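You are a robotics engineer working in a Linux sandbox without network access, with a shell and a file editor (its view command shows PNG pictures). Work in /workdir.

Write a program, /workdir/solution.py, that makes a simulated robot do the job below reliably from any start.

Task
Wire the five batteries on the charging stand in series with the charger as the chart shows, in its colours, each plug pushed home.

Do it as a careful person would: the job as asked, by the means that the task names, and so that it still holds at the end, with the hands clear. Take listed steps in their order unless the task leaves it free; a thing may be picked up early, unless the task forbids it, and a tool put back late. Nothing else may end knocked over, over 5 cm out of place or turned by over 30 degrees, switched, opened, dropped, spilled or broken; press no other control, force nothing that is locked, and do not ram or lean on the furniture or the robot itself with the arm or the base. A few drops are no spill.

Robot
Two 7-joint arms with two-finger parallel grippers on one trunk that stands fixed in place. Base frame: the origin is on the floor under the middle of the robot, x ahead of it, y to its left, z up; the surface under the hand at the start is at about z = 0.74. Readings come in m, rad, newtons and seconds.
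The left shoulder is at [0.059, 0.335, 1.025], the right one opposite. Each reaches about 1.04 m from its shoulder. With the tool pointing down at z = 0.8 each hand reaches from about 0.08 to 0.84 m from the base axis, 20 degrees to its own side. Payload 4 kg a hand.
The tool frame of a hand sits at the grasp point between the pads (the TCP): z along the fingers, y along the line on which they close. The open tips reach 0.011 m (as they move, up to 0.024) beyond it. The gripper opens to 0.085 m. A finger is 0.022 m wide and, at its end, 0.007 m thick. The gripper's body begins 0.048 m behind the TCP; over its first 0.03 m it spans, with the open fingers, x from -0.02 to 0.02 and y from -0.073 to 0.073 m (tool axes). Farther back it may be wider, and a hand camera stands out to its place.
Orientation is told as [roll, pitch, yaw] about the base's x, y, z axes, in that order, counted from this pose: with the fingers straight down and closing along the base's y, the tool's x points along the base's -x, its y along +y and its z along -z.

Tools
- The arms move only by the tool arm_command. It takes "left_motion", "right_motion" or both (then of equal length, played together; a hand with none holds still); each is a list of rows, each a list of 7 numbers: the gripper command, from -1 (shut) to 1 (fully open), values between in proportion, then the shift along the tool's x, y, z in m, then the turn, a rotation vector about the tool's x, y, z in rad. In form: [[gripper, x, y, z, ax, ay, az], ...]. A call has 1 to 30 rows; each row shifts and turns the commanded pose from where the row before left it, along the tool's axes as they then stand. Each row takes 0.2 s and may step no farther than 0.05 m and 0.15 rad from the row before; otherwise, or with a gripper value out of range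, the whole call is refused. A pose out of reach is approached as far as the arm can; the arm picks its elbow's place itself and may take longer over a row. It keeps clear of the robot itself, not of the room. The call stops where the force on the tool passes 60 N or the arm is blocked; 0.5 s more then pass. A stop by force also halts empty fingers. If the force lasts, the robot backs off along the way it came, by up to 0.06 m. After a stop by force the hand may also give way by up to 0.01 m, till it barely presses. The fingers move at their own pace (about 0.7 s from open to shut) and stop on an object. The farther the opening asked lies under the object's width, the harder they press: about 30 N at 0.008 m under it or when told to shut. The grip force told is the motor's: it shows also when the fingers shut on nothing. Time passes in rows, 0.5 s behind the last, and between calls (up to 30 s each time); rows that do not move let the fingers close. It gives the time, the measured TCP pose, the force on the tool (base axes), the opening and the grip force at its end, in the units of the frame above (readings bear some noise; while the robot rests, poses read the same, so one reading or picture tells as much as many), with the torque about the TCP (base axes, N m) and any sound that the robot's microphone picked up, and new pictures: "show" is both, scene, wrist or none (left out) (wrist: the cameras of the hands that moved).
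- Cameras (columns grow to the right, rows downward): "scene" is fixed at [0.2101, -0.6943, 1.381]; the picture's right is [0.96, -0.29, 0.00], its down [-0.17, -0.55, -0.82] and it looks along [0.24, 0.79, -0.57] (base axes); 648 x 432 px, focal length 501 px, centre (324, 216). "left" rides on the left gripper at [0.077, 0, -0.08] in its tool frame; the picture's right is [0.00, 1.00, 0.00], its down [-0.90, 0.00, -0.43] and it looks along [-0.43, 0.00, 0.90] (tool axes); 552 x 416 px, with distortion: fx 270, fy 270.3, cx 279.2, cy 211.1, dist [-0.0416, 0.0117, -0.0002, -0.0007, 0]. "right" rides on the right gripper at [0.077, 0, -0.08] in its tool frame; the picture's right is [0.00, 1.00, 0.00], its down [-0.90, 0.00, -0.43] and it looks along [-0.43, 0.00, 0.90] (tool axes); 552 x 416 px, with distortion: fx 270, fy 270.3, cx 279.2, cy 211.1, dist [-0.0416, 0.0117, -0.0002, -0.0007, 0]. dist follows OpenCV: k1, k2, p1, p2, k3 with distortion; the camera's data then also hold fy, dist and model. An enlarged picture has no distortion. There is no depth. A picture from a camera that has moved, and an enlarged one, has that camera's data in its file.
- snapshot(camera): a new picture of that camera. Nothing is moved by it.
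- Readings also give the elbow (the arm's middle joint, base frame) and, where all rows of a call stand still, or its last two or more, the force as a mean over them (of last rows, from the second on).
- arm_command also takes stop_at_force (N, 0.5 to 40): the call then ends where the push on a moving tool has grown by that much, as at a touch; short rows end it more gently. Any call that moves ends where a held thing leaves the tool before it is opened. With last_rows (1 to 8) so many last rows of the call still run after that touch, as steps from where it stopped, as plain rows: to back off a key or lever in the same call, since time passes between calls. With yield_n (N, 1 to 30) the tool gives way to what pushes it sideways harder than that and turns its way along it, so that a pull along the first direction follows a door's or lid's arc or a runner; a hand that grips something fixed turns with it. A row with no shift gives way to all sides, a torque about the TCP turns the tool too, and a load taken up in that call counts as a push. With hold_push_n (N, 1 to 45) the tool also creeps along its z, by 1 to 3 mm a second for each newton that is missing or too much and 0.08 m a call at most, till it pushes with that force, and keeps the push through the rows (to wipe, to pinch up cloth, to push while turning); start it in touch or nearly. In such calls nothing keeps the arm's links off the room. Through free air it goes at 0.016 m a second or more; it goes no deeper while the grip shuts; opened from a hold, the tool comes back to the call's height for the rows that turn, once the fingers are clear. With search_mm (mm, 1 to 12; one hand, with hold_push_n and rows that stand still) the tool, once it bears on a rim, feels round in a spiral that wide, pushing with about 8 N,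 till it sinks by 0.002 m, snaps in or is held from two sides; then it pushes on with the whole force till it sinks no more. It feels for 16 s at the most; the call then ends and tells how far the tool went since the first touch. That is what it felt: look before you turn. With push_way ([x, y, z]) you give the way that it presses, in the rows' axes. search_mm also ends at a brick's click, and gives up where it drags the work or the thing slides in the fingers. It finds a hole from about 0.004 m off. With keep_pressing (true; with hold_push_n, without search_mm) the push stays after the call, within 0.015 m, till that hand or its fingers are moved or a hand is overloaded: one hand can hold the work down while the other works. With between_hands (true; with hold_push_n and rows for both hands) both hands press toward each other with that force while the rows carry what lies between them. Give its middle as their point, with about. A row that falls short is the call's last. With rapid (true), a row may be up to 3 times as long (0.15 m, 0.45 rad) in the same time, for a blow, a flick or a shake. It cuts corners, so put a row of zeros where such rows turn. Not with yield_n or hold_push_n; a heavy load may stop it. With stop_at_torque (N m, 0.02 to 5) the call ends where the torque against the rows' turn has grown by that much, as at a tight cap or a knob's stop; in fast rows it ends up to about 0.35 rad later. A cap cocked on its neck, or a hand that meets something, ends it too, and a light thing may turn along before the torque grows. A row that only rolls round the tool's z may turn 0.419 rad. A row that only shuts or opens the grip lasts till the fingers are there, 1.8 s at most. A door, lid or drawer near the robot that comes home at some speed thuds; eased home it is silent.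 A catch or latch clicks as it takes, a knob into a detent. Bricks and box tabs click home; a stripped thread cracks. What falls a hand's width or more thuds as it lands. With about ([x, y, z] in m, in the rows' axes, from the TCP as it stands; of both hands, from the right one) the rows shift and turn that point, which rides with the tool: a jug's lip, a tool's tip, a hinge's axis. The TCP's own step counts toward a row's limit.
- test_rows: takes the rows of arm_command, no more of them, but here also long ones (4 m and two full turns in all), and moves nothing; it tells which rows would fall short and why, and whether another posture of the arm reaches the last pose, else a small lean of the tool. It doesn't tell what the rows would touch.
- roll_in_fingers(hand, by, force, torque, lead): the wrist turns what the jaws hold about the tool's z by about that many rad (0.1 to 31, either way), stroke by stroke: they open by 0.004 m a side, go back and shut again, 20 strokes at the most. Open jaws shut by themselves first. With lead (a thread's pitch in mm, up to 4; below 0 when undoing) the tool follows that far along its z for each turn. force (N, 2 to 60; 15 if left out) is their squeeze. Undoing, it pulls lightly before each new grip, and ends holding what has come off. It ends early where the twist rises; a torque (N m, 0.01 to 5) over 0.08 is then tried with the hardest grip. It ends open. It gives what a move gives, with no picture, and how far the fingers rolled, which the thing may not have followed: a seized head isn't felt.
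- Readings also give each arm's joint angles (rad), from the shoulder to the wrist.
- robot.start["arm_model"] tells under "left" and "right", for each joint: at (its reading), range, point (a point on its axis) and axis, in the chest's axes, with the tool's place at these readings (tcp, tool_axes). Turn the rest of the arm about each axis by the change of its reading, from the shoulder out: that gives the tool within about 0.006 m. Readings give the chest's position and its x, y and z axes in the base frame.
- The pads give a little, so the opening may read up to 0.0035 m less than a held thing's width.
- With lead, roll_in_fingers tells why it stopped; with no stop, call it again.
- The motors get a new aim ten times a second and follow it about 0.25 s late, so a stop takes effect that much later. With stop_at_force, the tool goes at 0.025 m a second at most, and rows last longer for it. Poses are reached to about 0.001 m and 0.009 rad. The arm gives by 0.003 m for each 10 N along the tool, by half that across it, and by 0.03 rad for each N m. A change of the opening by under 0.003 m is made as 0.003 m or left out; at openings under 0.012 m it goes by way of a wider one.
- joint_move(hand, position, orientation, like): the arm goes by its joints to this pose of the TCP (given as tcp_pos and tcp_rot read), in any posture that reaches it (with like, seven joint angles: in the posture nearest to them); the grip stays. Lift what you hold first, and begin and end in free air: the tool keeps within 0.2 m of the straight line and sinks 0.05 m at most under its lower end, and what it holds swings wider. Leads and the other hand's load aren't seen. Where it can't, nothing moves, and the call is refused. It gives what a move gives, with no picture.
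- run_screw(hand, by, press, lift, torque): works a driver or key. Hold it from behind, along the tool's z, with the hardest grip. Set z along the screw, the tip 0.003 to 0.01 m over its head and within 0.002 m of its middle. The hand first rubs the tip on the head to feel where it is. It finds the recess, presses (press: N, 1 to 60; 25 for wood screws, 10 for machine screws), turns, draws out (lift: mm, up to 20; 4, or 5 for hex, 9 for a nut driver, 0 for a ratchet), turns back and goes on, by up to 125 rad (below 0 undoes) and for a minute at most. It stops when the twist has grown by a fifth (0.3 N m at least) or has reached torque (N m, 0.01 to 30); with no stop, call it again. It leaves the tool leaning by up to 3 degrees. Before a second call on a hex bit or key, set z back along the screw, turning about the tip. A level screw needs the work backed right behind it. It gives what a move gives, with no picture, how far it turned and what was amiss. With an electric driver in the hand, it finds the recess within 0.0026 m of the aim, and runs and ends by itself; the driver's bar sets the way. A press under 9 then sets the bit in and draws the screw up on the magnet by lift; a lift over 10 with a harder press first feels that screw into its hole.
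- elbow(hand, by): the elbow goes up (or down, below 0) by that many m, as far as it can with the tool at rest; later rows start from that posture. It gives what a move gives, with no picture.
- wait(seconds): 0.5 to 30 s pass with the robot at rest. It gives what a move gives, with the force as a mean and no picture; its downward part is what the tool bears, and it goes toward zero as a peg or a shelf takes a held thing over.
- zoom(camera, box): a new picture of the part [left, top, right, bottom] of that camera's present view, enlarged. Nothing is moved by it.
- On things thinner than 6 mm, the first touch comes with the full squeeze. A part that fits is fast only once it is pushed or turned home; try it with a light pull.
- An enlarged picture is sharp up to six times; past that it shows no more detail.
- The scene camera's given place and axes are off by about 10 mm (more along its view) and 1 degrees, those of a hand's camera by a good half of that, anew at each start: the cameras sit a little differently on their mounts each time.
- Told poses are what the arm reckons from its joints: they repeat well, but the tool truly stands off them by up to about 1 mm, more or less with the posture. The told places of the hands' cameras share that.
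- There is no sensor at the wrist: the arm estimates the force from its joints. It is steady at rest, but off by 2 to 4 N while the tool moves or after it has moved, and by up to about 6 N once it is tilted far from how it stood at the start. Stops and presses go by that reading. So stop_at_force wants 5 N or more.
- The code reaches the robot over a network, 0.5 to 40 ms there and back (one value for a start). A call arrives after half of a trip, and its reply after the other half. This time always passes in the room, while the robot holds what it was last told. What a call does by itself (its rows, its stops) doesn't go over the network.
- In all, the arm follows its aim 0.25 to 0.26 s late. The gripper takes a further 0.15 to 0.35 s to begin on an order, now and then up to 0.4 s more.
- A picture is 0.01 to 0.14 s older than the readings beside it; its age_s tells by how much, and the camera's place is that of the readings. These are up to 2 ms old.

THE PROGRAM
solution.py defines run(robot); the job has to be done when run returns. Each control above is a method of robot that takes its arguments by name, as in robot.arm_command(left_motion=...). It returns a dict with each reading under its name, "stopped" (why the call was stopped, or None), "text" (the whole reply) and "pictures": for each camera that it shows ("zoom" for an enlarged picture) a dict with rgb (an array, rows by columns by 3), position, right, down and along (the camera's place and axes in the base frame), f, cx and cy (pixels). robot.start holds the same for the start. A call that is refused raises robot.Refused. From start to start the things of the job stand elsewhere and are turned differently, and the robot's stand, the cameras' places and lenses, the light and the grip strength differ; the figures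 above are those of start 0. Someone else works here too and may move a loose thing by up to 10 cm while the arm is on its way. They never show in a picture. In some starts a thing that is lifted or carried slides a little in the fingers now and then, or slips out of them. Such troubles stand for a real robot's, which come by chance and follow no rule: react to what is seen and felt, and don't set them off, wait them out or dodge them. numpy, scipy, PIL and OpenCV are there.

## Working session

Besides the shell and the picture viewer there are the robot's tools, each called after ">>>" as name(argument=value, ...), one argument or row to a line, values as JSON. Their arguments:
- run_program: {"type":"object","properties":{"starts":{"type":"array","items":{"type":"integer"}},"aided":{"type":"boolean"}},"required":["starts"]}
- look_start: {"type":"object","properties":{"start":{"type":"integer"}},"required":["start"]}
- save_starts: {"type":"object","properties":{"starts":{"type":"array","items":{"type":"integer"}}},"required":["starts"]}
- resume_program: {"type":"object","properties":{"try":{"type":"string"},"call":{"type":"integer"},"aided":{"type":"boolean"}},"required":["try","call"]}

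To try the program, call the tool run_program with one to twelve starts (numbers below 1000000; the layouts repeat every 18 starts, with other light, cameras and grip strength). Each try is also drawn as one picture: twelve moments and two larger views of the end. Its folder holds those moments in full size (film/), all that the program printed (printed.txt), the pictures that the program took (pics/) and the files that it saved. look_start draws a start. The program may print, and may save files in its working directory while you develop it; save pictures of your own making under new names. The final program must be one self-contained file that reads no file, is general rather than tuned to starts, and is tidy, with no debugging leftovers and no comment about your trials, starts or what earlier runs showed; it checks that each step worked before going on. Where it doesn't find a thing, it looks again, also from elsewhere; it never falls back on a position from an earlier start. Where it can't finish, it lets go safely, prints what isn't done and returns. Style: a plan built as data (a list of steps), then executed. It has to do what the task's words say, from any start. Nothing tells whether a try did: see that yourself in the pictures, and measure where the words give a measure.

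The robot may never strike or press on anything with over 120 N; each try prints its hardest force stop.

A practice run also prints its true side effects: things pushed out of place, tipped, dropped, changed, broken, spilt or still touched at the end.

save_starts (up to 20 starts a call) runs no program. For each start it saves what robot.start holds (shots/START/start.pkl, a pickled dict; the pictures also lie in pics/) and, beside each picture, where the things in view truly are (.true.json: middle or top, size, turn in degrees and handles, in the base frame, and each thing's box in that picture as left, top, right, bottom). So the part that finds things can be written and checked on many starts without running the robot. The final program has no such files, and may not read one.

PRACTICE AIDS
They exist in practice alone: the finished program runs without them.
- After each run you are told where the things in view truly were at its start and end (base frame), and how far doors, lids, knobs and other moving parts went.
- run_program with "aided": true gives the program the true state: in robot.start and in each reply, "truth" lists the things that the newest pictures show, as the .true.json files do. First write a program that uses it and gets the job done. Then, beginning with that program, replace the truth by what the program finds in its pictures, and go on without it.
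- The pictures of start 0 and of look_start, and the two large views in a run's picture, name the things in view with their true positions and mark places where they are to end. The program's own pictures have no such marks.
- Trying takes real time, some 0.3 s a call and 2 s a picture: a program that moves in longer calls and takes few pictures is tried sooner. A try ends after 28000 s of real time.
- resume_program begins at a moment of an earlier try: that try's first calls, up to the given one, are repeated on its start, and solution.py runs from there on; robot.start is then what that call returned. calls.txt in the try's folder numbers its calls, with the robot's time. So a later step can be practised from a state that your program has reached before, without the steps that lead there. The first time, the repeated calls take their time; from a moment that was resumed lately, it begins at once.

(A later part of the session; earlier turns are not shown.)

```bash
cd /workdir; grep -v "  mv" runs/011_start0/log.txt | grep -v "scene\|again" | cut -c1-200; echo; grep -v "scene\|again" runs/011_start1/log.txt | grep -v "  mv" | cut -c1-200
```

```text
[  31s c24 v11] stand [0.5403 0.04   0.8024] 0.0017
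[  50s c37 v17] plan [('blue', (4, 6), 0.04), ('blue', (5, 7), -0.06), ('blue', (2, 3), 0.18), ('blue', (8, 10), -0.27), ('black', (9, 11), -0.17), ('red', (0, 1), 0.18)]
[  70s c43 v20] MOVE 0.7s blu(0.498,0.055,0.747 y-3 p-1 s0.78) -> 6 left cov None tilt 0.27 back 0.017 w 0.024 sh 0.0000 rev 0 dir 1 cost 0.01
[  88s c51 v22] held0 blue dtip [-1.9  0.5 -0.1] dtilt -0.022 dyaw 0.018 score 0.57
[  97s c58 v22] inserted snap True
[ 103s c64 v25] MOVE 0.2s blu(0.506,0.106,0.748 y27 p0 s0.78) -> 4 left cov None tilt 0.29 back 0.017 w 0.024 sh 0.0000 rev 0 dir 1 cost -0.02
[ 121s c72 v27] held1 blue dtip [-0.2 -0.   0.4] dtilt 0.020 dyaw -0.000 score 0.53
[ 130s c80 v27] inserted snap True
[ 136s c86 v30] MOVE 0.5s blu(0.417,0.006,0.747 y16 p-1 s0.82) -> 5 left cov None tilt 0.27 back 0.017 w 0.024 sh 0.0000 rev 0 dir 1 cost -0.00
[ 155s c94 v32] held2 blue dtip [-1.9 -0.4  0.6] dtilt -0.019 dyaw 0.000 score 0.56
[ 164s c102 v32] inserted snap True
[ 170s c108 v35] MOVE 2.3s blu(0.455,-0.059,0.748 y-56 p-1 s0.82) -> 7 right cov 0.105 tilt 0.27 back 0.017 w 0.024 sh 0.0000 rev 0 dir 1 cost -0.02
[ 195s c117 v37] held3 blue dtip [-0.8 -1.1  1.1] dtilt -0.035 dyaw 0.003 score 0.38
[ 204s c120 v37] SEARCH time: 203.8 / left_tcp_pos: [0.4404, 0.5384, 1.0597] / left_tcp_rot: [-0.003, 0.001, 1.198] / left_ft_force: [0.7, 0.2, -0.9] / left_mean force: [0.64, -0.15, -0.59] / left_wri
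[ 209s c125 v37] inserted snap True
[ 220s c132 v40] MOVE 0.3s blu(0.371,0.213,0.748 y16 p-2 s0.83) -> 3 right cov None tilt 0.16 back 0.021 w 0.024 sh 0.0000 rev 0 dir 1 cost 0.53
[ 243s c141 v42] held4 blue dtip [ 0.  -0.2  0.3] dtilt 0.013 dyaw 0.011 score 0.54
[ 250s c147 v42] inserted snap True
[ 261s c154 v45] MOVE 0.2s blu(0.350,0.282,0.747 y95 p-1 s0.76) -> 2 left cov None tilt 0.27 back 0.017 w 0.024 sh 0.0000 rev 0 dir 1 cost -0.05
[ 279s c162 v47] held5 blue dtip [-0.5  0.2  0.1] dtilt 0.005 dyaw 0.004 score 0.52
[ 288s c170 v47] inserted snap True
[ 297s c177 v50] MOVE 0.4s blu(0.429,-0.222,0.747 y-14 p-1 s0.79) -> 8 right cov None tilt 0.18 back 0.017 w 0.024 sh 0.0000 rev 0 dir 1 cost 0.07
[ 313s c185 v52] held6 blue dtip [ 0.8 -2.2 -0.1] dtilt -0.015 dyaw 0.000 score 0.50
[ 323s c193 v52]   ODD r err [-2.9  2.1  1. ] F [-2.  -2.3 -2.8] op 0.0229 gf 0.0   [0.08, 0.738, -0.876, 1.614, 0.805, 1.033, 1.927]
[ 323s c193 v52] inserted snap False
[ 334s c201 v52] PRESSED 8 snap True
[ 339s c207 v55] MOVE 0.2s blu(0.415,-0.245,0.747 y-71 p0 s0.77) -> 10 right cov None tilt 0.29 back 0.017 w 0.024 sh 0.0000 rev 0 dir 1 cost -0.06
[ 356s c215 v57] held7 blue dtip [ 0.7  0.  -2.7] dtilt -0.062 dyaw 0.013 score 0.39
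[ 365s c222 v57] inserted snap True
[ 370s c228 v60] TUG 2.3s bla(0.385,-0.089,0.747 y47 p0 s0.65) -> 11 right cov 0.0 pinch [ 0.3114 -0.1699  0.7664] pull [ 0.0651 -0.1571  0.    ] yaw 2.45 cost 1.40
[ 405s c242 v63] TUG 1.4s bla(0.434,-0.233,0.748 y60 p-5 s0.53) -> 11 right cov None pinch [ 0.3892 -0.3142  0.7664] pull [-0.0283  0.0283  0.    ] yaw 2.14 cost 0.80
[ 432s c255 v66] MOVE 0.4s bla(0.445,-0.253,0.748 y16 p1 s0.74) -> 9 right cov None tilt 0.23 back 0.017 w 0.024 sh 0.0000 rev 0 dir 1 cost 0.13
[ 447s c263 v68] held8 black dtip [ 0.  -0.4  0.1] dtilt 0.000 dyaw 0.000 score 0.56
[ 455s c269 v68] inserted snap True
[ 460s c275 v71] MOVE 0.1s bla(0.471,-0.182,0.748 y-51 p-24 s0.83) -> 11 right cov None tilt -0.01 back 0.017 w 0.021 sh -0.0015 rev 0 dir 1 cost 0.25
[ 475s c283 v73] held9 black dtip [6.9 0.6 0.7] dtilt -0.044 dyaw 0.000 score 0.42
[ 484s c290 v73] inserted snap True
[ 487s c291 v73]   ODD r err [-3.3 -0.9  0.8] F [ 0.  -0.7 -1. ] op 0.0851 gf 0.0   [-0.675, 0.305, -0.222, 1.454, 0.065, 1.388, 2.388]
[ 493s c297 v76] MOVE 0.4s red(0.429,0.241,0.747 y9 p-2 s0.84) -> 0 left cov None tilt 0.16 back 0.017 w 0.024 sh 0.0000 rev 0 dir 1 cost 0.02
[ 507s c305 v78] held10 red dtip [-1.4  0.1  0.6] dtilt -0.017 dyaw 0.006 score 0.70
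[ 516s c312 v78] inserted snap True
[ 522s c318 v81] TUG 1.1s red(0.451,0.199,0.747 y-57 p-3 s0.74) -> 1 left cov 0.0 pinch [0.4096 0.2684 0.7664] pull [-0.0268  0.0647  0.    ] yaw 2.19 cost 0.91
[ 549s c331 v84] TUG 0.9s red(0.442,0.183,0.747 y-66 p-2 s0.73) -> 1 left cov 0.0 pinch [0.404  0.2674 0.7664] pull [-0.0383  0.0924  0.    ] yaw 2.11 cost 1.04
[ 576s c344 v87] TUG 0.8s red(0.388,0.210,0.747 y-82 p-2 s0.84) -> 1 left cov 0.0 pinch [0.3716 0.3194 0.7664] pull [0.  0.1 0. ] yaw 4.77 cost 1.25
[ 612s c359 v90] MOVE 0.1s red(0.425,0.237,0.747 y-55 p-2 s0.82) -> 1 left cov None tilt 0.26 back 0.017 w 0.024 sh 0.0000 rev 1 dir 1 cost 0.29
[ 629s c367 v92] held11 red dtip [-0.2 -0.4  1.9] dtilt 0.029 dyaw 0.020 score 0.72
[ 638s c375 v92] inserted snap True
[ 640s c377 v93] gap 0 red -3.0
[ 642s c379 v94] gap 1 red -3.0
[ 644s c381 v95] gap 2 blue -3.0
[ 646s c383 v96] gap 3 blue -0.5
[ 647s c385 v97] gap 4 blue -2.0
[ 649s c387 v98] gap 5 blue -3.0
[ 651s c389 v99] gap 6 blue 0.0
[ 659s c392 v100] gap 7 blue -2.5
[ 661s c394 v101] gap 8 blue -2.5
[ 663s c396 v102] gap 9 black -0.5
[ 664s c398 v103] gap 10 blue -2.5
[ 666s c400 v104] gap 11 black -2.5
[ 670s c401 v104] PRINT All twelve plugs are home, wired as the chart shows.
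[ 670s c401 v104] real 635

[  32s c24 v11] stand [ 0.5898 -0.0602  0.8015] -0.0039
[  51s c37 v17] plan [('blue', (4, 6), 0.08), ('blue', (5, 7), -0.05), ('blue', (2, 3), 0.31), ('blue', (8, 10), -0.26), ('black', (9, 11), -0.16), ('red', (0, 1), 0.17)]
[  70s c43 v20] MOVE 0.5s blu(0.494,-0.021,0.747 y-31 p-1 s0.81) -> 6 left cov None tilt 0.27 back 0.017 w 0.024 sh 0.0000 rev 0 dir 1 cost 0.01
[  91s c51 v22] held0 blue dtip [-0.5  0.7 -1.2] dtilt -0.024 dyaw -0.002 score 0.59
[ 101s c59 v22] inserted snap True
[ 106s c65 v25] MOVE 0.1s blu(0.534,0.026,0.747 y42 p-1 s0.79) -> 4 left cov None tilt 0.27 back 0.017 w 0.024 sh 0.0000 rev 0 dir 1 cost -0.02
[ 126s c73 v27] held1 blue dtip [-0.4  0.6  0.2] dtilt -0.011 dyaw 0.007 score 0.66
[ 134s c80 v27] inserted snap True
[ 140s c86 v30] MOVE 1.9s blu(0.489,-0.147,0.747 y-32 p-2 s0.83) -> 7 left cov None tilt 0.26 back 0.017 w 0.024 sh 0.0000 rev 0 dir 1 cost 0.02
[ 158s c94 v32] held2 blue dtip [-0.3  1.3 -1.4] dtilt -0.018 dyaw 0.020 score 0.69
[ 168s c102 v32] inserted snap True
[ 173s c108 v35] TUG 2.0s blu(0.568,-0.097,0.747 y-3 p0 s0.70) -> 5 left cov None pinch [ 0.485  -0.0961  0.7655] pull [-0.1201 -0.0497  0.    ] yaw 0.10 cost 1.11
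[ 200s c121 v38] MOVE 0.2s blu(0.381,-0.076,0.747 y83 p-1 s0.81) -> 5 left cov None tilt 0.27 back 0.017 w 0.024 sh 0.0000 rev 0 dir 1 cost -0.01
[ 217s c129 v40] held3 blue dtip [ 0.4  0.8 -0.6] dtilt -0.005 dyaw -0.002 score 0.63
[ 226s c132 v40] SEARCH time: 225.7 / left_tcp_pos: [0.5635, -0.0427, 0.8236] / left_tcp_rot: [0.014, -0.255, 0.003] / left_ft_force: [-0.8, 0.3, 1.9] / left_mean force: [-7.4, 1.28, 2.71] / left_wris
[ 231s c137 v40] inserted snap True
[ 237s c143 v43] MOVE 0.4s blu(0.496,0.218,0.747 y-14 p-2 s0.83) -> 3 left cov None tilt 0.26 back 0.017 w 0.024 sh 0.0000 rev 0 dir 1 cost -0.03
[ 253s c151 v45] held4 blue dtip [-0.2  1.6 -1.7] dtilt -0.020 dyaw 0.033 score 0.67
[ 263s c159 v45] inserted snap True
[ 269s c165 v48] MOVE 0.2s blu(0.494,0.215,0.747 y62 p-2 s0.79) -> 2 left cov None tilt 0.25 back 0.017 w 0.024 sh 0.0000 rev 0 dir 1 cost -0.05
[ 287s c173 v50] held5 blue dtip [ 0.2  1.6 -3.1] dtilt -0.071 dyaw -0.000 score 0.60
[ 294s c179 v50] inserted snap True
[ 304s c186 v53] MOVE 0.2s blu(0.522,-0.285,0.747 y30 p-1 s0.82) -> 8 right cov None tilt 0.27 back 0.017 w 0.024 sh 0.0000 rev 1 dir 1 cost 0.32
[ 320s c194 v55] held6 blue dtip [-4.   1.9  2.7] dtilt 0.046 dyaw -0.005 score 0.68
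[ 331s c202 v55] inserted snap False
[ 346s c210 v55] PRESSED 8 snap False
[ 352s c212 v56] gap 8 blue 3.5
[ 368s c221 v56] PRESSED 8 snap False
[ 374s c227 v59] MOVE 0.2s blu(0.539,-0.311,0.747 y-43 p-1 s0.84) -> 10 right cov None tilt 0.27 back 0.017 w 0.024 sh 0.0000 rev 0 dir 1 cost -0.06
[ 389s c235 v61] held7 blue dtip [-1.  -0.5  1. ] dtilt -0.015 dyaw -0.001 score 0.56
[ 396s c241 v61] inserted snap True
[ 402s c247 v64] CHOICE none
[ 419s c260 v70] TUG 1.7s bla(0.454,-0.221,0.747 y4 p0 s0.69) -> 11 right cov 0.0 pinch [ 0.3813 -0.2284  0.7655] pull [-0.   -0.13  0.  ] yaw -0.08 cost 0.73
[ 454s c274 v73] MOVE 0.8s bla(0.453,-0.352,0.747 y0 p0 s0.84) -> 11 right cov None tilt 0.18 back 0.017 w 0.024 sh 0.0000 rev 0 dir 1 cost 0.02
[ 469s c282 v75] held8 black dtip [-0.5 -0.4 -0.2] dtilt -0.002 dyaw -0.000 score 0.59
[ 476s c288 v75] inserted snap True
[ 482s c294 v78] TUG 0.7s bla(0.421,-0.214,0.747 y88 p0 s0.69) -> 9 right cov 0.0 pinch [ 0.4214 -0.2667  0.7655] pull [-0.  -0.1  0. ] yaw 4.66 cost 1.19
[ 516s c309 v81] MOVE 0.2s bla(0.379,-0.244,0.747 y112 p-1 s0.83) -> 9 right cov None tilt 0.27 back 0.017 w 0.024 sh 0.0000 rev 0 dir 1 cost -0.05
[ 541s c319 v83] held9 black dtip [ 2.8  0.9 -3.2] dtilt -0.099 dyaw 0.000 score 0.50
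[ 550s c326 v83] inserted snap True
[ 560s c333 v86] TUG 1.8s red(0.525,0.110,0.747 y-28 p-1 s0.77) -> 0 left cov 0.0 pinch [0.4547 0.1484 0.7655] pull [-0.0707  0.0707  0.    ] yaw -0.51 cost 0.66
[ 585s c346 v89] MOVE 0.3s red(0.456,0.182,0.747 y-26 p0 s0.85) -> 0 left cov None tilt 0.29 back 0.017 w 0.024 sh 0.0000 rev 0 dir 1 cost -0.08
[ 598s c354 v91] held10 red dtip [-0.2  1.7 -1.2] dtilt -0.020 dyaw 0.014 score 0.75
[ 607s c361 v91] inserted snap True
[ 613s c367 v94] TUG 1.5s red(0.450,0.097,0.747 y-78 p-3 s0.77) -> 1 left cov 0.0 pinch [0.4308 0.1977 0.7655] pull [0.   0.07 0.  ] yaw 1.79 cost 1.04
[ 639s c380 v97] TUG 1.1s red(0.439,0.108,0.747 y-87 p-2 s0.78) -> 1 left cov 0.0 pinch [0.4355 0.18   0.7655] pull [0.   0.07 0.  ] yaw 1.66 cost 1.06
[ 664s c393 v100] TUG 1.0s red(0.433,0.091,0.747 y-89 p0 s0.73) -> 1 left cov 0.0 pinch [0.4327 0.1622 0.7655] pull [-0.0383  0.0924  0.    ] yaw 1.67 cost 1.09
[ 689s c406 v103] MOVE 0.1s red(0.362,0.179,0.747 y-124 p-3 s0.79) -> 1 left cov None tilt 0.25 back 0.017 w 0.024 sh 0.0000 rev 0 dir 1 cost -0.06
[ 713s c416 v105] held11 red dtip [-1.2  1.7 -1.1] dtilt -0.003 dyaw 0.011 score 0.73
[ 723s c419 v105] SEARCH time: 723.2 / left_tcp_pos: [0.5603, 0.1332, 0.8223] / left_tcp_rot: [0.025, -0.276, -0.01] / left_ft_force: [1.2, -0.9, 1.8] / left_mean force: [-7.56, -0.2, 3.26] / left_wri
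[ 729s c424 v105] inserted snap False
[ 741s c433 v105] PRESSED 1 snap False
[ 747s c435 v106] gap 1 red 4.5
[ 763s c444 v106] PRESSED 1 snap False
[ 769s c446 v107] gap 0 red -2.5
[ 771s c448 v108] gap 1 red 4.0
[ 788s c458 v108] PRESSED 1 snap False
[ 794s c460 v109] gap 2 blue -2.0
[ 796s c462 v110] gap 3 blue -1.5
[ 798s c464 v111] gap 4 blue -3.0
[ 800s c466 v112] gap 5 blue -2.5
[ 801s c468 v113] gap 6 blue -2.0
[ 810s c471 v114] gap 7 blue -1.5
[ 811s c473 v115] gap 8 blue 3.5
[ 828s c483 v115] PRESSED 8 snap False
[ 834s c485 v116] gap 9 black -0.5
[ 836s c487 v117] gap 10 blue -2.0
[ 838s c489 v118] gap 11 black -1.0
[ 840s c491 v119] gap 11 black -2.0
[ 841s c493 v120] gap 10 blue -2.0
[ 843s c495 v121] gap 9 black 0.0
[ 845s c497 v122] gap 8 blue 3.5
[ 861s c506 v122] PRESSED 8 snap False
[ 867s c508 v123] gap 7 blue -1.5
[ 869s c510 v124] gap 6 blue -1.0
[ 870s c512 v125] gap 5 blue -1.5
[ 879s c515 v126] gap 4 blue -3.0
[ 881s c517 v127] gap 3 blue -1.0
[ 883s c519 v128] gap 2 blue -3.0
[ 884s c521 v129] gap 1 red 4.0
[ 901s c530 v129] PRESSED 1 snap False
[ 907s c532 v130] gap 0 red -1.0
[ 909s c534 v131] gap 0 red -1.0
[ 910s c536 v132] gap 1 red 4.0
[ 926s c544 v132] PRESSED 1 snap False
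[ 932s c546 v133] gap 2 blue -3.0
[ 934s c548 v134] gap 3 blue -1.5
[ 936s c550 v135] gap 4 blue -2.0
[ 937s c552 v136] gap 5 blue -2.5
[ 939s c554 v137] gap 6 blue -2.0
[ 949s c557 v138] gap 7 blue -1.0
[ 950s c559 v139] gap 8 blue 3.5
[ 966s c568 v139] PRESSED 8 snap False
[ 972s c570 v140] gap 9 black 0.0
[ 974s c572 v141] gap 10 blue -2.0
[ 976s c574 v142] gap 11 black -1.0
[ 980s c575 v142] PRINT Not done: the blue plug is not home in minus of battery 4; the red plug is not home in plus of battery 1.
[ 980s c575 v142] real 821
```

View /workdir/runs/011_start1/film.png

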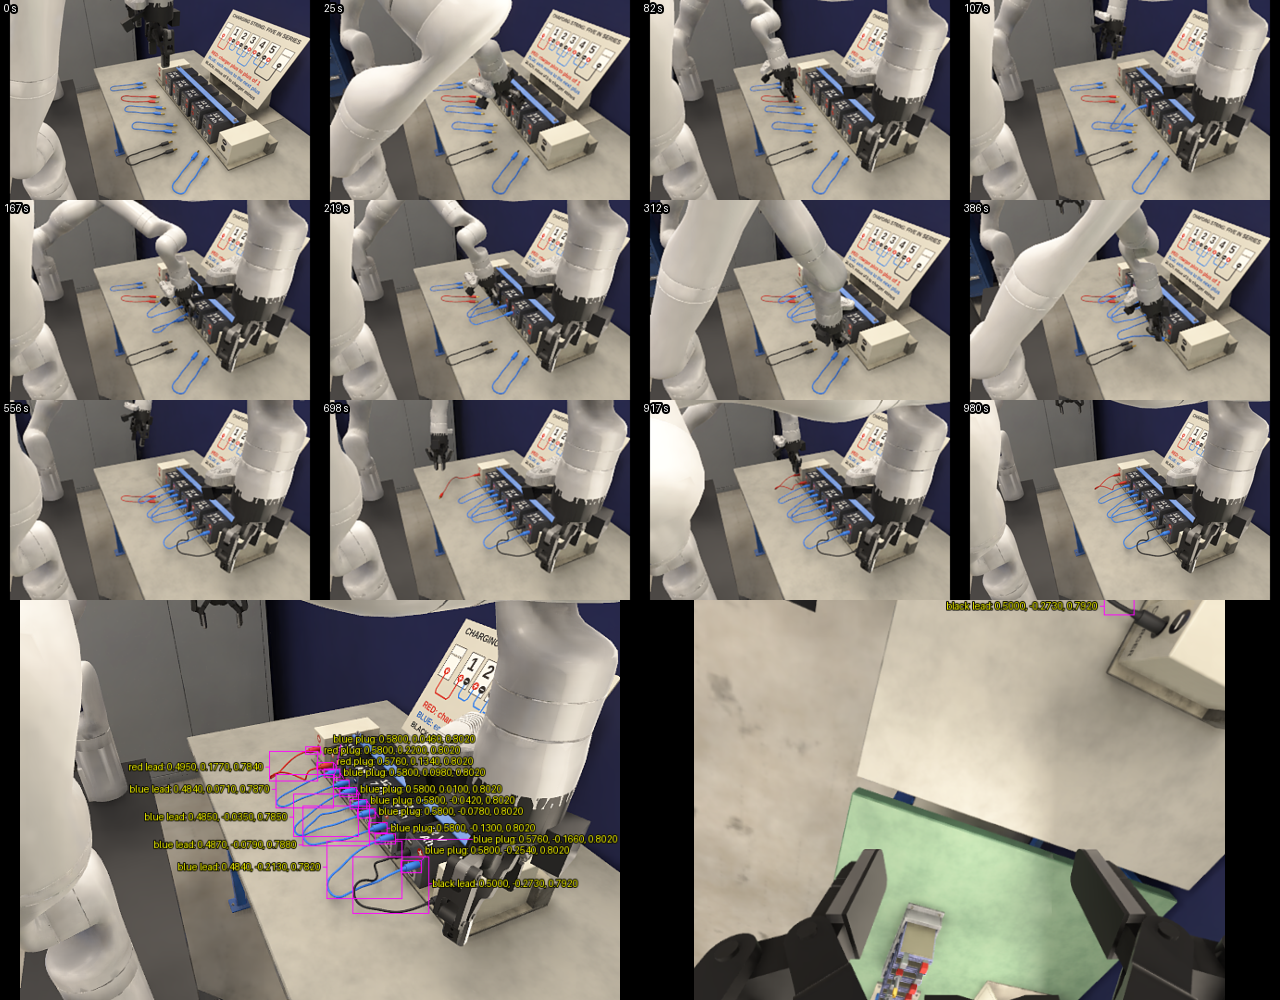

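```bash
cd /workdir && awk '/\[ 304s/,/\[ 374s/' runs/011_start1/log.txt | grep -v scene | cut -c1-170; echo; awk '/\[ 713s/,/\[ 769s/' runs/011_start1/log.txt | cut -c1-170; echo; awk '/\[ 313s/,/\[ 339s/' runs/011_start0/log.txt | cut -c1-170
```

```text
[ 304s c186 v53] MOVE 0.2s blu(0.522,-0.285,0.747 y30 p-1 s0.82) -> 8 right cov None tilt 0.27 back 0.017 w 0.024 sh 0.0000 rev 1 dir 1 cost 0.32
[ 312s c188 v54] again [ 2.4 -0.4  0. ] -0.00 0.86
[ 316s c191 v54]   mv r err [-0.1 -0.3  0.1] F [-1.8 -0.6  3.4] op 0.0139 gf 38.8   
[ 320s c194 v55] held6 blue dtip [-4.   1.9  2.7] dtilt 0.046 dyaw -0.005 score 0.68
[ 324s c196 v55]   mv r err [-6.3 -0.9 -1.2] F [ 2.8 -1.1  0.9] op 0.0139 gf 38.7 stopped in row 8 (right hand): the force on the tool changed by as muc  
[ 325s c197 v55]   mv r err [-14.3  -0.9  -0.4] F [-21.8  -4.6   6.8] op 0.0139 gf 39.0   
[ 326s c198 v55]   mv r err [-17.3  -0.8  -0.3] F [-26.7  -5.7   7.8] op 0.0139 gf 38.7   
[ 327s c199 v55]   mv r err [-20.   -1.1  -0.6] F [-30.7  -5.3  10.1] op 0.0139 gf 39.0   
[ 328s c200 v55]   mv r err [-0.1  0.   0.2] F [ 2.6 -2.3 -2. ] op 0.0139 gf 38.8   
[ 331s c202 v55] inserted snap False
[ 341s c206 v55]   mv r err [ 0.4 -0.  -0. ] F [-1.   0.3  1.5] op 0.0073 gf 37.5   
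[ 343s c207 v55]   mv r err [-19.8   0.7  -1.9] F [-37.2  -3.3   9.3] op 0.0076 gf 38.3   
[ 344s c208 v55]   mv r err [0.2 0.  0.7] F [-3.3  0.3  1.9] op 0.0076 gf 38.5   
[ 346s c210 v55] PRESSED 8 snap False
[ 352s c212 v56] gap 8 blue 3.5
[ 363s c216 v56]   mv r err [-0.2 -0.   0.1] F [ 1.3 -3.1  4. ] op 0.0076 gf 38.3   
[ 364s c217 v56]   mv r err [-19.3   1.2  -0.8] F [-34.1  -6.6  11.3] op 0.0076 gf 38.5   
[ 365s c218 v56]   mv r err [-23.8   1.2  -0.7] F [-36.2  -8.9  12. ] op 0.0076 gf 37.9   
[ 366s c219 v56]   mv r err [ 0.  -0.2  0.4] F [-0.3 -1.4  4. ] op 0.0076 gf 38.9   
[ 368s c221 v56] PRESSED 8 snap False

[ 713s c416 v105] held11 red dtip [-1.2  1.7 -1.1] dtilt -0.003 dyaw 0.011 score 0.73
[ 716s c418 v105]   mv l err [-13.4   1.2  -0.5] F [ 0.7 -1.   0.9] op 0.0135 gf 38.5 stopped in row 6 (left hand): the force on the tool changed by as much  
[ 723s c419 v105]   mv l err [0. 0. 0.] F [ 1.2 -0.9  1.8] op 0.0135 gf 39.1 stopped in row 3 (left hand): it sank and bears again, or is held from  
[ 723s c419 v105] SEARCH time: 723.2 / left_tcp_pos: [0.5603, 0.1332, 0.8223] / left_tcp_rot: [0.025, -0.276, -0.01] / left_ft_force: [1.2, -0.9, 1.8] / left_mean force: 
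[ 725s c420 v105]   mv l err [-15.8  -0.3   0.2] F [-28.4   3.1  10.9] op 0.0135 gf 38.7   
[ 726s c421 v105]   mv l err [-17.1  -0.2  -0.2] F [-32.2   5.1  11.5] op 0.0135 gf 38.5   
[ 727s c422 v105]   mv l err [0. 0. 0.] F [-1.3  0.6  2.2] op 0.0135 gf 39.2   
[ 729s c424 v105] inserted snap False
[ 735s c428 v105]   mv l err [ 0.1  0.2 -0. ] F [ 0.8 -0.3  1.8] op 0.0076 gf 38.2   
[ 736s c429 v105]   mv l err [-20.7  -0.8  -1. ] F [-35.5   5.4  11. ] op 0.0076 gf 38.9   
[ 737s c430 v105]   mv l err [-22.1  -0.7  -2.3] F [-38.4   4.5  11.2] op 0.0089 gf 38.9   
[ 738s c431 v105]   mv l err [0.  0.  0.4] F [-2.1 -0.3  3.8] op 0.0089 gf 39.0   
[ 741s c433 v105] PRESSED 1 snap False
[ 747s c435 v106] gap 1 red 4.5
[ 757s c439 v106]   mv l err [ 0.   0.2 -0.1] F [-0.7 -0.1  1.4] op 0.0079 gf 38.1   
[ 759s c440 v106]   mv l err [-19.2  -1.   -1.2] F [-34.6   4.5   6.7] op 0.0079 gf 38.3   
[ 760s c441 v106]   mv l err [-23.8  -1.2  -1.1] F [-37.1   8.2   9. ] op 0.0079 gf 38.5   
[ 761s c442 v106]   mv l err [0.  0.4 0.8] F [-1.5  2.2  3. ] op 0.0079 gf 38.8   
[ 763s c444 v106] PRESSED 1 snap False
[ 769s c446 v107] gap 0 red -2.5

[ 313s c185 v52] held6 blue dtip [ 0.8 -2.2 -0.1] dtilt -0.015 dyaw 0.000 score 0.50
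[ 316s c187 v52]   mv r err [-7.8 -1.8 -1.3] F [ 4.8 -0.8 -3.6] op 0.014 gf 30.1 stopped in row 7 (right hand): the force on the tool changed by as muc  
[ 317s c188 v52]   mv r err [-13.7  -1.3  -1. ] F [-20.2  -9.4   2.7] op 0.014 gf 30.2   
[ 318s c189 v52]   mv r err [-15.5  -1.4  -1. ] F [-22.1 -10.8   2.8] op 0.014 gf 30.0   
[ 319s c190 v52]   mv r err [-16.9  -1.4  -1.1] F [-25.2 -11.2   2.7] op 0.014 gf 29.9   
[ 320s c191 v52]   mv r err [0.8 0.2 0.2] F [ 6.3 -3.3 -5.2] op 0.014 gf 30.3   
[ 323s c193 v52]   ODD r err [-2.9  2.1  1. ] F [-2.  -2.3 -2.8] op 0.0229 gf 0.0   [0.08, 0.738, -0.876, 1.614, 0.805, 1.033, 1.927]
[ 323s c193 v52] inserted snap False
[ 328s c197 v52]   mv r err [-0.1  0.3  0. ] F [-1.3 -0.2 -1.9] op 0.0072 gf 29.7   
[ 330s c198 v52]   mv r err [-16.4   1.   -1.2] F [-27.8  -5.    2.4] op 0.0076 gf 29.8  heard: snap 
[ 331s c199 v52]   mv r err [-0.1 -0.2  0.5] F [ 0.6 -0.3 -3. ] op 0.0076 gf 30.0   
[ 334s c201 v52] PRESSED 8 snap True
[ 339s c207 v55] scene8 3.8s @8-blu(0.415,-0.245,0.747 y-71 p0 s0.77) m42 | bla(0.404,-0.121,0.747 y17 p-1 s0.75)-bla(0.383,-0.089,0.747 y49 p-1 s0.72) m88 LONE ['blu(0.3
```

```bash
cd /workdir && grep -v "scene\|again" runs/011_start3/log.txt | grep -v "  mv" | cut -c1-180 | head -120
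```

```text
[  30s c24 v11] stand [0.589  0.0398 0.8006] -0.0059
[  50s c37 v17] plan [('blue', (4, 6), 0.03), ('blue', (5, 7), -0.07), ('blue', (2, 3), 0.22), ('blue', (8, 10), -0.25), ('black', (9, 11), -0.14), ('red', (0, 1), 0.19)]
[  68s c43 v20] MOVE 0.8s blu(0.511,0.092,0.746 y8 p-1 s0.77) -> 4 left cov None tilt 0.27 back 0.017 w 0.024 sh 0.0000 rev 0 dir 1 cost -0.02
[  88s c51 v22] held0 blue dtip [-2.1  0.3 -1.3] dtilt -0.040 dyaw 0.003 score 0.58
[  97s c58 v22] inserted snap True
[ 103s c64 v25] MOVE 0.2s blu(0.556,0.021,0.746 y-32 p-3 s0.72) -> 6 left cov None tilt 0.24 back 0.017 w 0.024 sh 0.0000 rev 0 dir 1 cost 0.01
[ 121s c72 v27] held1 blue dtip [-1.6 -0.5 -0.9] dtilt -0.037 dyaw -0.009 score 0.59
[ 130s c79 v27] inserted snap False
[ 142s c89 v27] PRESSED 6 snap False
[ 149s c91 v28] gap 6 blue 2.5
[ 158s c97 v31] MOVE 0.3s blu(0.540,-0.009,0.746 y0 p-3 s0.74) -> 5 left cov None tilt 0.25 back 0.017 w 0.024 sh 0.0000 rev 0 dir 1 cost 0.11
[ 175s c105 v33] held2 blue dtip [-0.8 -0.  -0.5] dtilt -0.034 dyaw -0.004 score 0.57
[ 184s c113 v33] inserted snap False
[ 198s c124 v33] PRESSED 5 snap False
[ 204s c126 v34] gap 5 blue 3.0
[ 224s c138 v34] PRESSED 5 snap False
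[ 229s c144 v37] MOVE 0.2s blu(0.540,-0.056,0.747 y-37 p-2 s0.74) -> 7 left cov None tilt 0.25 back 0.017 w 0.024 sh 0.0000 rev 0 dir 1 cost 0.04
[ 247s c152 v39] held3 blue dtip [-0.5 -0.1  1. ] dtilt 0.014 dyaw 0.005 score 0.55
[ 256s c159 v39] inserted snap False
[ 270s c171 v39] PRESSED 7 snap False
[ 280s c174 v40] gap 7 blue 6.0
[ 297s c184 v40] PRESSED 7 snap False
[ 308s c191 v43] MOVE 0.4s blu(0.433,0.248,0.747 y4 p-3 s0.81) -> 3 left cov None tilt 0.14 back 0.021 w 0.021 sh -0.0015 rev 0 dir 1 cost 0.93
[ 323s c199 v45] held4 blue dtip [-1.6  0.   1.3] dtilt 0.015 dyaw -0.000 score 0.65
[ 331s c205 v45] inserted snap True
[ 337s c211 v48] MOVE 0.1s blu(0.443,0.296,0.746 y78 p-2 s0.77) -> 2 left cov None tilt 0.26 back 0.017 w 0.024 sh 0.0000 rev 0 dir 1 cost -0.05
[ 352s c219 v50] held5 blue dtip [-1.4  0.4  0.5] dtilt 0.004 dyaw 0.005 score 0.55
[ 360s c225 v50] inserted snap True
[ 370s c232 v53] MOVE 0.4s blu(0.510,-0.182,0.746 y17 p0 s0.77) -> 8 right cov None tilt 0.29 back 0.017 w 0.024 sh 0.0000 rev 0 dir 1 cost -0.03
[ 386s c240 v55] held6 blue dtip [-0.4  0.3 -2.2] dtilt -0.090 dyaw -0.002 score 0.40
[ 396s c248 v55]   ODD r err [-3.7  0.9 -0.4] F [1.3 1.8 0.8] op 0.0226 gf 0.1   [0.225, 0.663, -0.585, 1.627, 0.716, 0.852, 2.005]
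[ 396s c248 v55] inserted snap False
[ 408s c257 v55] PRESSED 8 snap False
[ 414s c259 v56] gap 8 blue 6.0
[ 431s c268 v56] PRESSED 8 snap False
[ 436s c274 v59] MOVE 0.2s blu(0.519,-0.209,0.746 y-46 p-2 s0.78) -> 10 right cov None tilt 0.26 back 0.017 w 0.024 sh 0.0000 rev 0 dir 1 cost -0.06
[ 453s c282 v61] held7 blue dtip [-0.8  2.8 -5.6] dtilt -0.186 dyaw 0.001 score 0.40
[ 461s c289 v61] inserted snap True
[ 467s c295 v64] MOVE 1.0s bla(0.451,-0.068,0.746 y17 p-1 s0.72) -> 9 right cov None tilt 0.27 back 0.017 w 0.021 sh 0.0015 rev 0 dir 1 cost 0.44
[ 481s c303 v66] held8 black dtip [ 4.7 -0.3 -0.5] dtilt -0.110 dyaw -0.005 score 0.48
[ 490s c310 v66] inserted snap True
[ 495s c316 v69] CHOICE none
[ 514s c329 v75] CHOICE none
[ 528s c336 v78] CHOICE none
[ 544s c349 v84] CHOICE none
[ 560s c356 v87] CHOICE none
[ 578s c369 v93] CHOICE none
[ 593s c376 v96] CHOICE none
[ 610s c389 v102] CHOICE none
[ 626s c396 v105] CHOICE none
[ 642s c409 v111] CHOICE none
[ 658s c416 v114] CHOICE none
[ 677s c429 v120] CHOICE none
[ 692s c436 v123] CHOICE none
[ 706s c443 v126] MOVE 0.8s red(0.524,0.244,0.746 y-9 p-3 s0.78) -> 0 left cov None tilt 0.24 back 0.017 w 0.024 sh 0.0000 rev 0 dir 1 cost -0.08
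[ 720s c451 v128] held9 red dtip [-1.9 -0.1 -0.2] dtilt -0.061 dyaw 0.001 score 0.62
[ 730s c458 v128]   ODD l err [-3.1  0.2 -0.1] F [ 0.8  0.9 -0.6] op 0.0226 gf 0.0   [-0.695, 0.707, -1.098, 1.922, 1.045, 0.792, 2.213]
[ 730s c458 v128] inserted snap True
[ 735s c464 v131] TUG 0.7s red(0.518,0.197,0.746 y-49 p-2 s0.71) -> 1 left cov 0.0 pinch [0.4846 0.2386 0.7646] pull [-0.0707  0.0707  0.    ] yaw 2.19 cost 0.93
[ 762s c477 v134] MOVE 0.1s red(0.316,0.230,0.746 y-135 p-1 s0.85) -> 1 left cov None tilt 0.28 back 0.017 w 0.024 sh 0.0000 rev 0 dir 1 cost -0.06
[ 786s c487 v136] held10 red dtip [-1.9 -0.   0.3] dtilt -0.003 dyaw -0.002 score 0.56
[ 795s c494 v136] inserted snap True
[ 801s c496 v137] gap 0 red -3.0
[ 803s c498 v138] gap 1 red -3.0
[ 804s c500 v139] gap 2 blue -2.5
[ 806s c502 v140] gap 3 blue -2.0
[ 808s c504 v141] gap 4 blue -3.0
[ 810s c506 v142] gap 5 blue 3.0
[ 827s c516 v142] PRESSED 5 snap False
[ 833s c518 v143] gap 6 blue 3.5
[ 852s c529 v143] PRESSED 6 snap False
[ 860s c532 v144] gap 7 blue 6.0
[ 877s c542 v144] PRESSED 7 snap False
[ 883s c544 v145] gap 8 blue 6.0
[ 901s c554 v145] PRESSED 8 snap False
[ 907s c556 v146] gap 9 black -3.0
[ 908s c558 v147] gap 10 blue -1.5
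[ 918s c564 v150] CHOICE none
[ 935s c577 v156] CHOICE none
[ 951s c584 v159] CHOICE none
[ 966s c597 v165] CHOICE none
[ 983s c604 v168] CHOICE none
[1001s c617 v174] CHOICE none
[1016s c624 v177] CHOICE none
[1034s c637 v183] CHOICE none
[1048s c644 v186] CHOICE none
[1064s c657 v192] CHOICE none
[1078s c664 v195] CHOICE none
[1094s c677 v201] CHOICE none
[1107s c684 v204] CHOICE none
[1123s c697 v210] CHOICE none
[1133s c699 v211] gap 0 red -3.0
[1135s c701 v212] gap 1 red -3.0
[1136s c703 v213] gap 2 blue -3.0
[1138s c705 v214] gap 3 blue -2.0
[1140s c707 v215] gap 4 blue -3.0
[1142s c709 v216] gap 5 blue 3.0
[1159s c719 v216] PRESSED 5 snap False
[1165s c721 v217] gap 6 blue 3.5
[1184s c733 v217] PRESSED 6 snap False
[1193s c736 v218] gap 7 blue 6.0
[1210s c746 v218] PRESSED 7 snap False
[1216s c748 v219] gap 8 blue 6.0
[1233s c757 v219] PRESSED 8 snap False
[1239s c759 v220] gap 9 black -3.0
[1241s c761 v221] gap 10 blue -1.5
[1250s c767 v224] CHOICE none
[1267s c780 v230] CHOICE none
[1282s c787 v233] CHOICE none
[1300s c800 v239] CHOICE none
[1314s c807 v242] CHOICE none
[1331s c820 v248] CHOICE none
[1345s c827 v251] CHOICE none
[1363s c840 v257] CHOICE none
[1379s c847 v260] CHOICE none
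[1397s c860 v266] CHOICE none
[1410s c867 v269] CHOICE none
[1426s c880 v275] CHOICE none
[1441s c887 v278] CHOICE none
[1460s c900 v284] CHOICE none
```

```bash
cd /workdir && awk '/\[  88s/,/\[ 461s/' runs/011_start3/log.txt | grep -v "scene\|again\|MOVE" | sed 's/stopped in row.*//; s/ gf [0-9.]*//' | cut -c1-110 | head -130
```

```text
[  88s c51 v22] held0 blue dtip [-2.1  0.3 -1.3] dtilt -0.040 dyaw 0.003 score 0.58
[  91s c53 v22]   mv l err [-9.2  0.6 -1.4] F [ 2.7  1.  -2.1] op 0.014 
[  93s c54 v22]   mv l err [-13.3   0.2  -0.1] F [-21.6   5.1   2. ] op 0.014   
[  94s c55 v22]   mv l err [-13.3   0.4   0.2] F [-21.5   6.    2. ] op 0.014  heard: snap 
[  94s c56 v22]   mv l err [-0.2  0.2  0. ] F [ 1.7  1.1 -5.6] op 0.0137   
[  97s c58 v22] inserted snap True
[ 117s c69 v26]   mv l err [-0.1  0.1  0.2] F [ 0.2  1.8 -0.1] op 0.014   
[ 121s c72 v27] held1 blue dtip [-1.6 -0.5 -0.9] dtilt -0.037 dyaw -0.009 score 0.59
[ 124s c74 v27]   mv l err [-5.   0.5 -0.3] F [-8.5  2.8  2.7] op 0.014   
[ 126s c75 v27]   mv l err [-12.6   0.3  -1. ] F [-22.2   5.8   6.9] op 0.014   
[ 126s c76 v27]   mv l err [-12.1   0.6  -1.3] F [-22.    6.2   4.8] op 0.014   
[ 127s c77 v27]   mv l err [0. 0. 0.] F [-2.2 -0.2  1.4] op 0.014   
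[ 130s c79 v27] inserted snap False
[ 135s c83 v27]   mv l err [0.2 0.1 0.1] F [1.8 2.2 0.1] op 0.007   
[ 137s c84 v27]   mv l err [-18.6  -0.5  -1.4] F [-31.1   9.    7. ] op 0.0082   
[ 138s c85 v27]   mv l err [-20.8  -0.5  -2.3] F [-34.1  11.    6. ] op 0.009   
[ 139s c86 v27]   mv l err [-25.   -0.7  -2.2] F [-37.8  12.4   6.7] op 0.009   
[ 140s c87 v27]   mv l err [0.  0.5 0.5] F [-1.2  3.7 -0.4] op 0.009   
[ 142s c89 v27] PRESSED 6 snap False
[ 149s c91 v28] gap 6 blue 2.5
[ 171s c102 v32]   mv l err [-0.1  0.2  0.1] F [-1.3  2.1  0.4] op 0.014   
[ 175s c105 v33] held2 blue dtip [-0.8 -0.  -0.5] dtilt -0.034 dyaw -0.004 score 0.57
[ 178s c107 v33]   mv l err [-8.   0.3 -0.2] F [ 4.3 -0.8 -2.4] op 0.014 
[ 179s c108 v33]   mv l err [-15.1   0.3  -0. ] F [-22.    6.7   5. ] op 0.014   
[ 180s c109 v33]   mv l err [-14.3   0.2  -0.6] F [-19.6   7.2   3.7] op 0.014   
[ 181s c110 v33]   mv l err [-17.3   0.1  -0.8] F [-26.2   9.4   5.6] op 0.014   
[ 182s c111 v33]   mv l err [0. 0. 0.] F [ 4.5  1.6 -1.3] op 0.014   
[ 184s c113 v33] inserted snap False
[ 190s c117 v33]   mv l err [ 0.1  0.  -0.1] F [ 0.  -0.8  0.9] op 0.007   
[ 192s c118 v33]   mv l err [-18.5  -0.6  -1.7] F [-32.2   5.5   7.4] op 0.0082   
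[ 193s c119 v33]   mv l err [-21.   -0.7  -2.5] F [-33.9   7.3   6.2] op 0.009   
[ 194s c120 v33]   mv l err [-25.4  -0.6  -2.2] F [-35.4  10.2   7.6] op 0.009   
[ 195s c121 v33]   mv l err [-30.1  -0.9  -2.1] F [-37.6  13.2   9.1] op 0.009   
[ 196s c122 v33]   mv l err [0.  0.7 0.9] F [-1.5  1.2  2. ] op 0.009   
[ 198s c124 v33] PRESSED 5 snap False
[ 204s c126 v34] gap 5 blue 3.0
[ 214s c130 v34]   mv l err [ 0.2  0.2 -0.1] F [0.6 0.1 1.9] op 0.0086   
[ 216s c131 v34]   mv l err [-17.3  -1.1  -0.8] F [-31.1   8.2   7.6] op 0.0086   
[ 217s c132 v34]   mv l err [-22.1  -1.   -0.5] F [-31.6  10.8   8.3] op 0.0086   
[ 218s c133 v34]   mv l err [-25.8  -1.2  -0.8] F [-32.5  11.7   9.2] op 0.009   
[ 219s c134 v34]   mv l err [-30.4  -1.2  -0.7] F [-34.2  13.8  10.1] op 0.009   
[ 220s c135 v34]   mv l err [-34.9  -1.2  -0.5] F [-36.1  17.4  11. ] op 0.009   
[ 221s c136 v34]   mv l err [0.3 0.6 0.7] F [0.  2.5 1.7] op 0.009   
[ 224s c138 v34] PRESSED 5 snap False
[ 242s c149 v38]   mv l err [-0.  -0.1  0. ] F [0.4 0.1 1.6] op 0.0137   
[ 247s c152 v39] held3 blue dtip [-0.5 -0.1  1. ] dtilt 0.014 dyaw 0.005 score 0.55
[ 250s c154 v39]   mv l err [-9.1  0.3  0.3] F [ 2.7  0.  -1.3] op 0.014 
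[ 252s c155 v39]   mv l err [-14.8   0.    0.7] F [-24.1  11.2   7.4] op 0.014   
[ 252s c156 v39]   mv l err [-17.8  -0.2   0.1] F [-30.   12.8   9. ] op 0.014   
[ 254s c157 v39]   mv l err [0.  0.2 0.1] F [1.1 2.5 1.9] op 0.014   
[ 256s c159 v39] inserted snap False
[ 261s c163 v39]   mv l err [-0.5 -0.2 -0.3] F [-1.8 -0.2  0.5] op 0.007   
[ 263s c164 v39]   mv l err [-20.8  -1.8  -0.3] F [-31.    9.3   5.7] op 0.007   
[ 264s c165 v39]   mv l err [-25.5  -1.8  -0.3] F [-32.   10.6   6.6] op 0.0074   
[ 265s c166 v39]   mv l err [-29.9  -2.   -0.6] F [-33.7  12.8   7.6] op 0.0074   
[ 266s c167 v39]   mv l err [-30.9  -1.7  -1.3] F [-35.1  15.2   6.5] op 0.0086   
[ 267s c168 v39]   mv l err [-35.6  -1.7  -1.1] F [-36.1  16.7   7.4] op 0.009   
[ 268s c169 v39]   mv l err [0.1 0.6 1. ] F [-3.1  2.3  1.7] op 0.009   
[ 270s c171 v39] PRESSED 7 snap False
[ 280s c174 v40] gap 7 blue 6.0
[ 290s c178 v40]   mv r err [ 0.6 -0.2  0.1] F [ 0.7 -0.7  0.5] op 0.0074   
[ 291s c179 v40]   mv r err [-20.2   1.3  -1.1] F [-31.9  -7.6   8.7] op 0.0074   
[ 292s c180 v40]   mv r err [-21.6   1.2  -2.5] F [-34.1  -8.3   7.4] op 0.009   
[ 293s c181 v40]   mv r err [-26.2   1.2  -2.5] F [-37.2  -6.2   7.9] op 0.009   
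[ 295s c182 v40]   mv r err [ 0.1 -0.3  0.4] F [-0.6 -3.8  1. ] op 0.009   
[ 297s c184 v40] PRESSED 7 snap False
[ 318s c196 v44]   mv l err [0.3 0.1 0.3] F [ 0.2  1.7 -0.3] op 0.014   
[ 323s c199 v45] held4 blue dtip [-1.6  0.   1.3] dtilt 0.015 dyaw -0.000 score 0.65
[ 326s c201 v45]   mv l err [-5.   0.3 -0.1] F [-1.2 -1.2  1.1] op 0.014 
[ 328s c202 v45]   mv l err [-8.7  0.1 -0. ] F [-18.2   2.    5.5] op 0.014  heard: snap 
[ 329s c203 v45]   mv l err [-0.1  0.1 -0.1] F [-0.6 -1.1  1. ] op 0.014   
[ 331s c205 v45] inserted snap True
[ 347s c216 v49]   mv l err [-0.1 -0.2 -0.1] F [-0.3 -0.6  0.8] op 0.0137   
[ 352s c219 v50] held5 blue dtip [-1.4  0.4  0.5] dtilt 0.004 dyaw 0.005 score 0.55
[ 356s c221 v50]   mv l err [-5.2  0.5  0.5] F [-9.   3.1  0.6] op 0.014   
[ 357s c222 v50]   mv l err [-9.5  0.4  0.6] F [-19.5   4.9   3.8] op 0.0137  heard: snap 
[ 358s c223 v50]   mv l err [-0.1  0.   0. ] F [-0.6  2.  -1.5] op 0.0137   
[ 360s c225 v50] inserted snap True
[ 381s c237 v54]   mv r err [0.2 0.1 0.4] F [ 1.4 -1.4  1.9] op 0.014   
[ 386s c240 v55] held6 blue dtip [-0.4  0.3 -2.2] dtilt -0.090 dyaw -0.002 score 0.40
[ 389s c242 v55]   mv r err [-8.3 -0.6 -0.5] F [ 4.1 -0.3 -0.9] op 0.014 
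[ 391s c243 v55]   mv r err [-16.   -0.1  -0.5] F [-22.6  -6.3   8.1] op 0.014   
[ 392s c244 v55]   mv r err [-17.8  -0.1  -1. ] F [-24.9  -5.7   7.5] op 0.014   
[ 393s c245 v55]   mv r err [-21.2   0.4  -1.4] F [-30.3  -6.6   9.6] op 0.014   
[ 394s c246 v55]   mv r err [ 0.1 -0.1  0. ] F [ 5.  -0.7 -0.4] op 0.014   
[ 396s c248 v55]   ODD r err [-3.7  0.9 -0.4] F [1.3 1.8 0.8] op 0.0226   [0.225, 0.663, -0.585, 1.627, 0.716,
[ 396s c248 v55] inserted snap False
[ 402s c252 v55]   mv r err [ 0.4 -0.2  0. ] F [-0.2 -0.4  1.3] op 0.0082   
[ 404s c253 v55]   mv r err [-18.5   0.6  -1.8] F [-31.4  -4.3   7.7] op 0.0086   
[ 405s c254 v55]   mv r err [-21.9   0.8  -2.2] F [-36.4  -4.9   7.7] op 0.009   
[ 406s c255 v55]   mv r err [ 0.  -0.1  0.4] F [-2.8  0.5  2.2] op 0.009   
[ 408s c257 v55] PRESSED 8 snap False
[ 414s c259 v56] gap 8 blue 6.0
[ 425s c263 v56]   mv r err [-0.3 -0.2 -0.5] F [ 1.1 -0.2  1.4] op 0.007   
[ 426s c264 v56]   mv r err [-18.9   0.8  -2.8] F [-32.1  -6.1   5.7] op 0.0082   
[ 427s c265 v56]   mv r err [-21.7   0.8  -3.6] F [-37.4  -6.6   5.9] op 0.009   
[ 428s c266 v56]   mv r err [-0.1 -0.4  0.5] F [-0.7 -0.3 -0.3] op 0.009   
[ 431s c268 v56] PRESSED 8 snap False
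[ 448s c279 v60]   mv r err [0.  0.  0.1] F [ 0.3 -0.2  0.1] op 0.014   
[ 453s c282 v61] held7 blue dtip [-0.8  2.8 -5.6] dtilt -0.186 dyaw 0.001 score 0.40
[ 456s c284 v61]   mv r err [-5.6  2.4 -0.1] F [-8.7  2.6  3.6] op 0.014   
[ 457s c285 v61]   mv r err [-13.7   2.5  -0.6] F [-22.6   2.1   7.4] op 0.014   
[ 458s c286 v61]   mv r err [-10.1   2.5  -1.2] F [-17.    1.    5.8] op 0.014  heard: snap 
[ 459s c287 v61]   mv r err [0.  0.  0.1] F [1.4 1.4 1.2] op 0.014   
[ 461s c289 v61] inserted snap True
```

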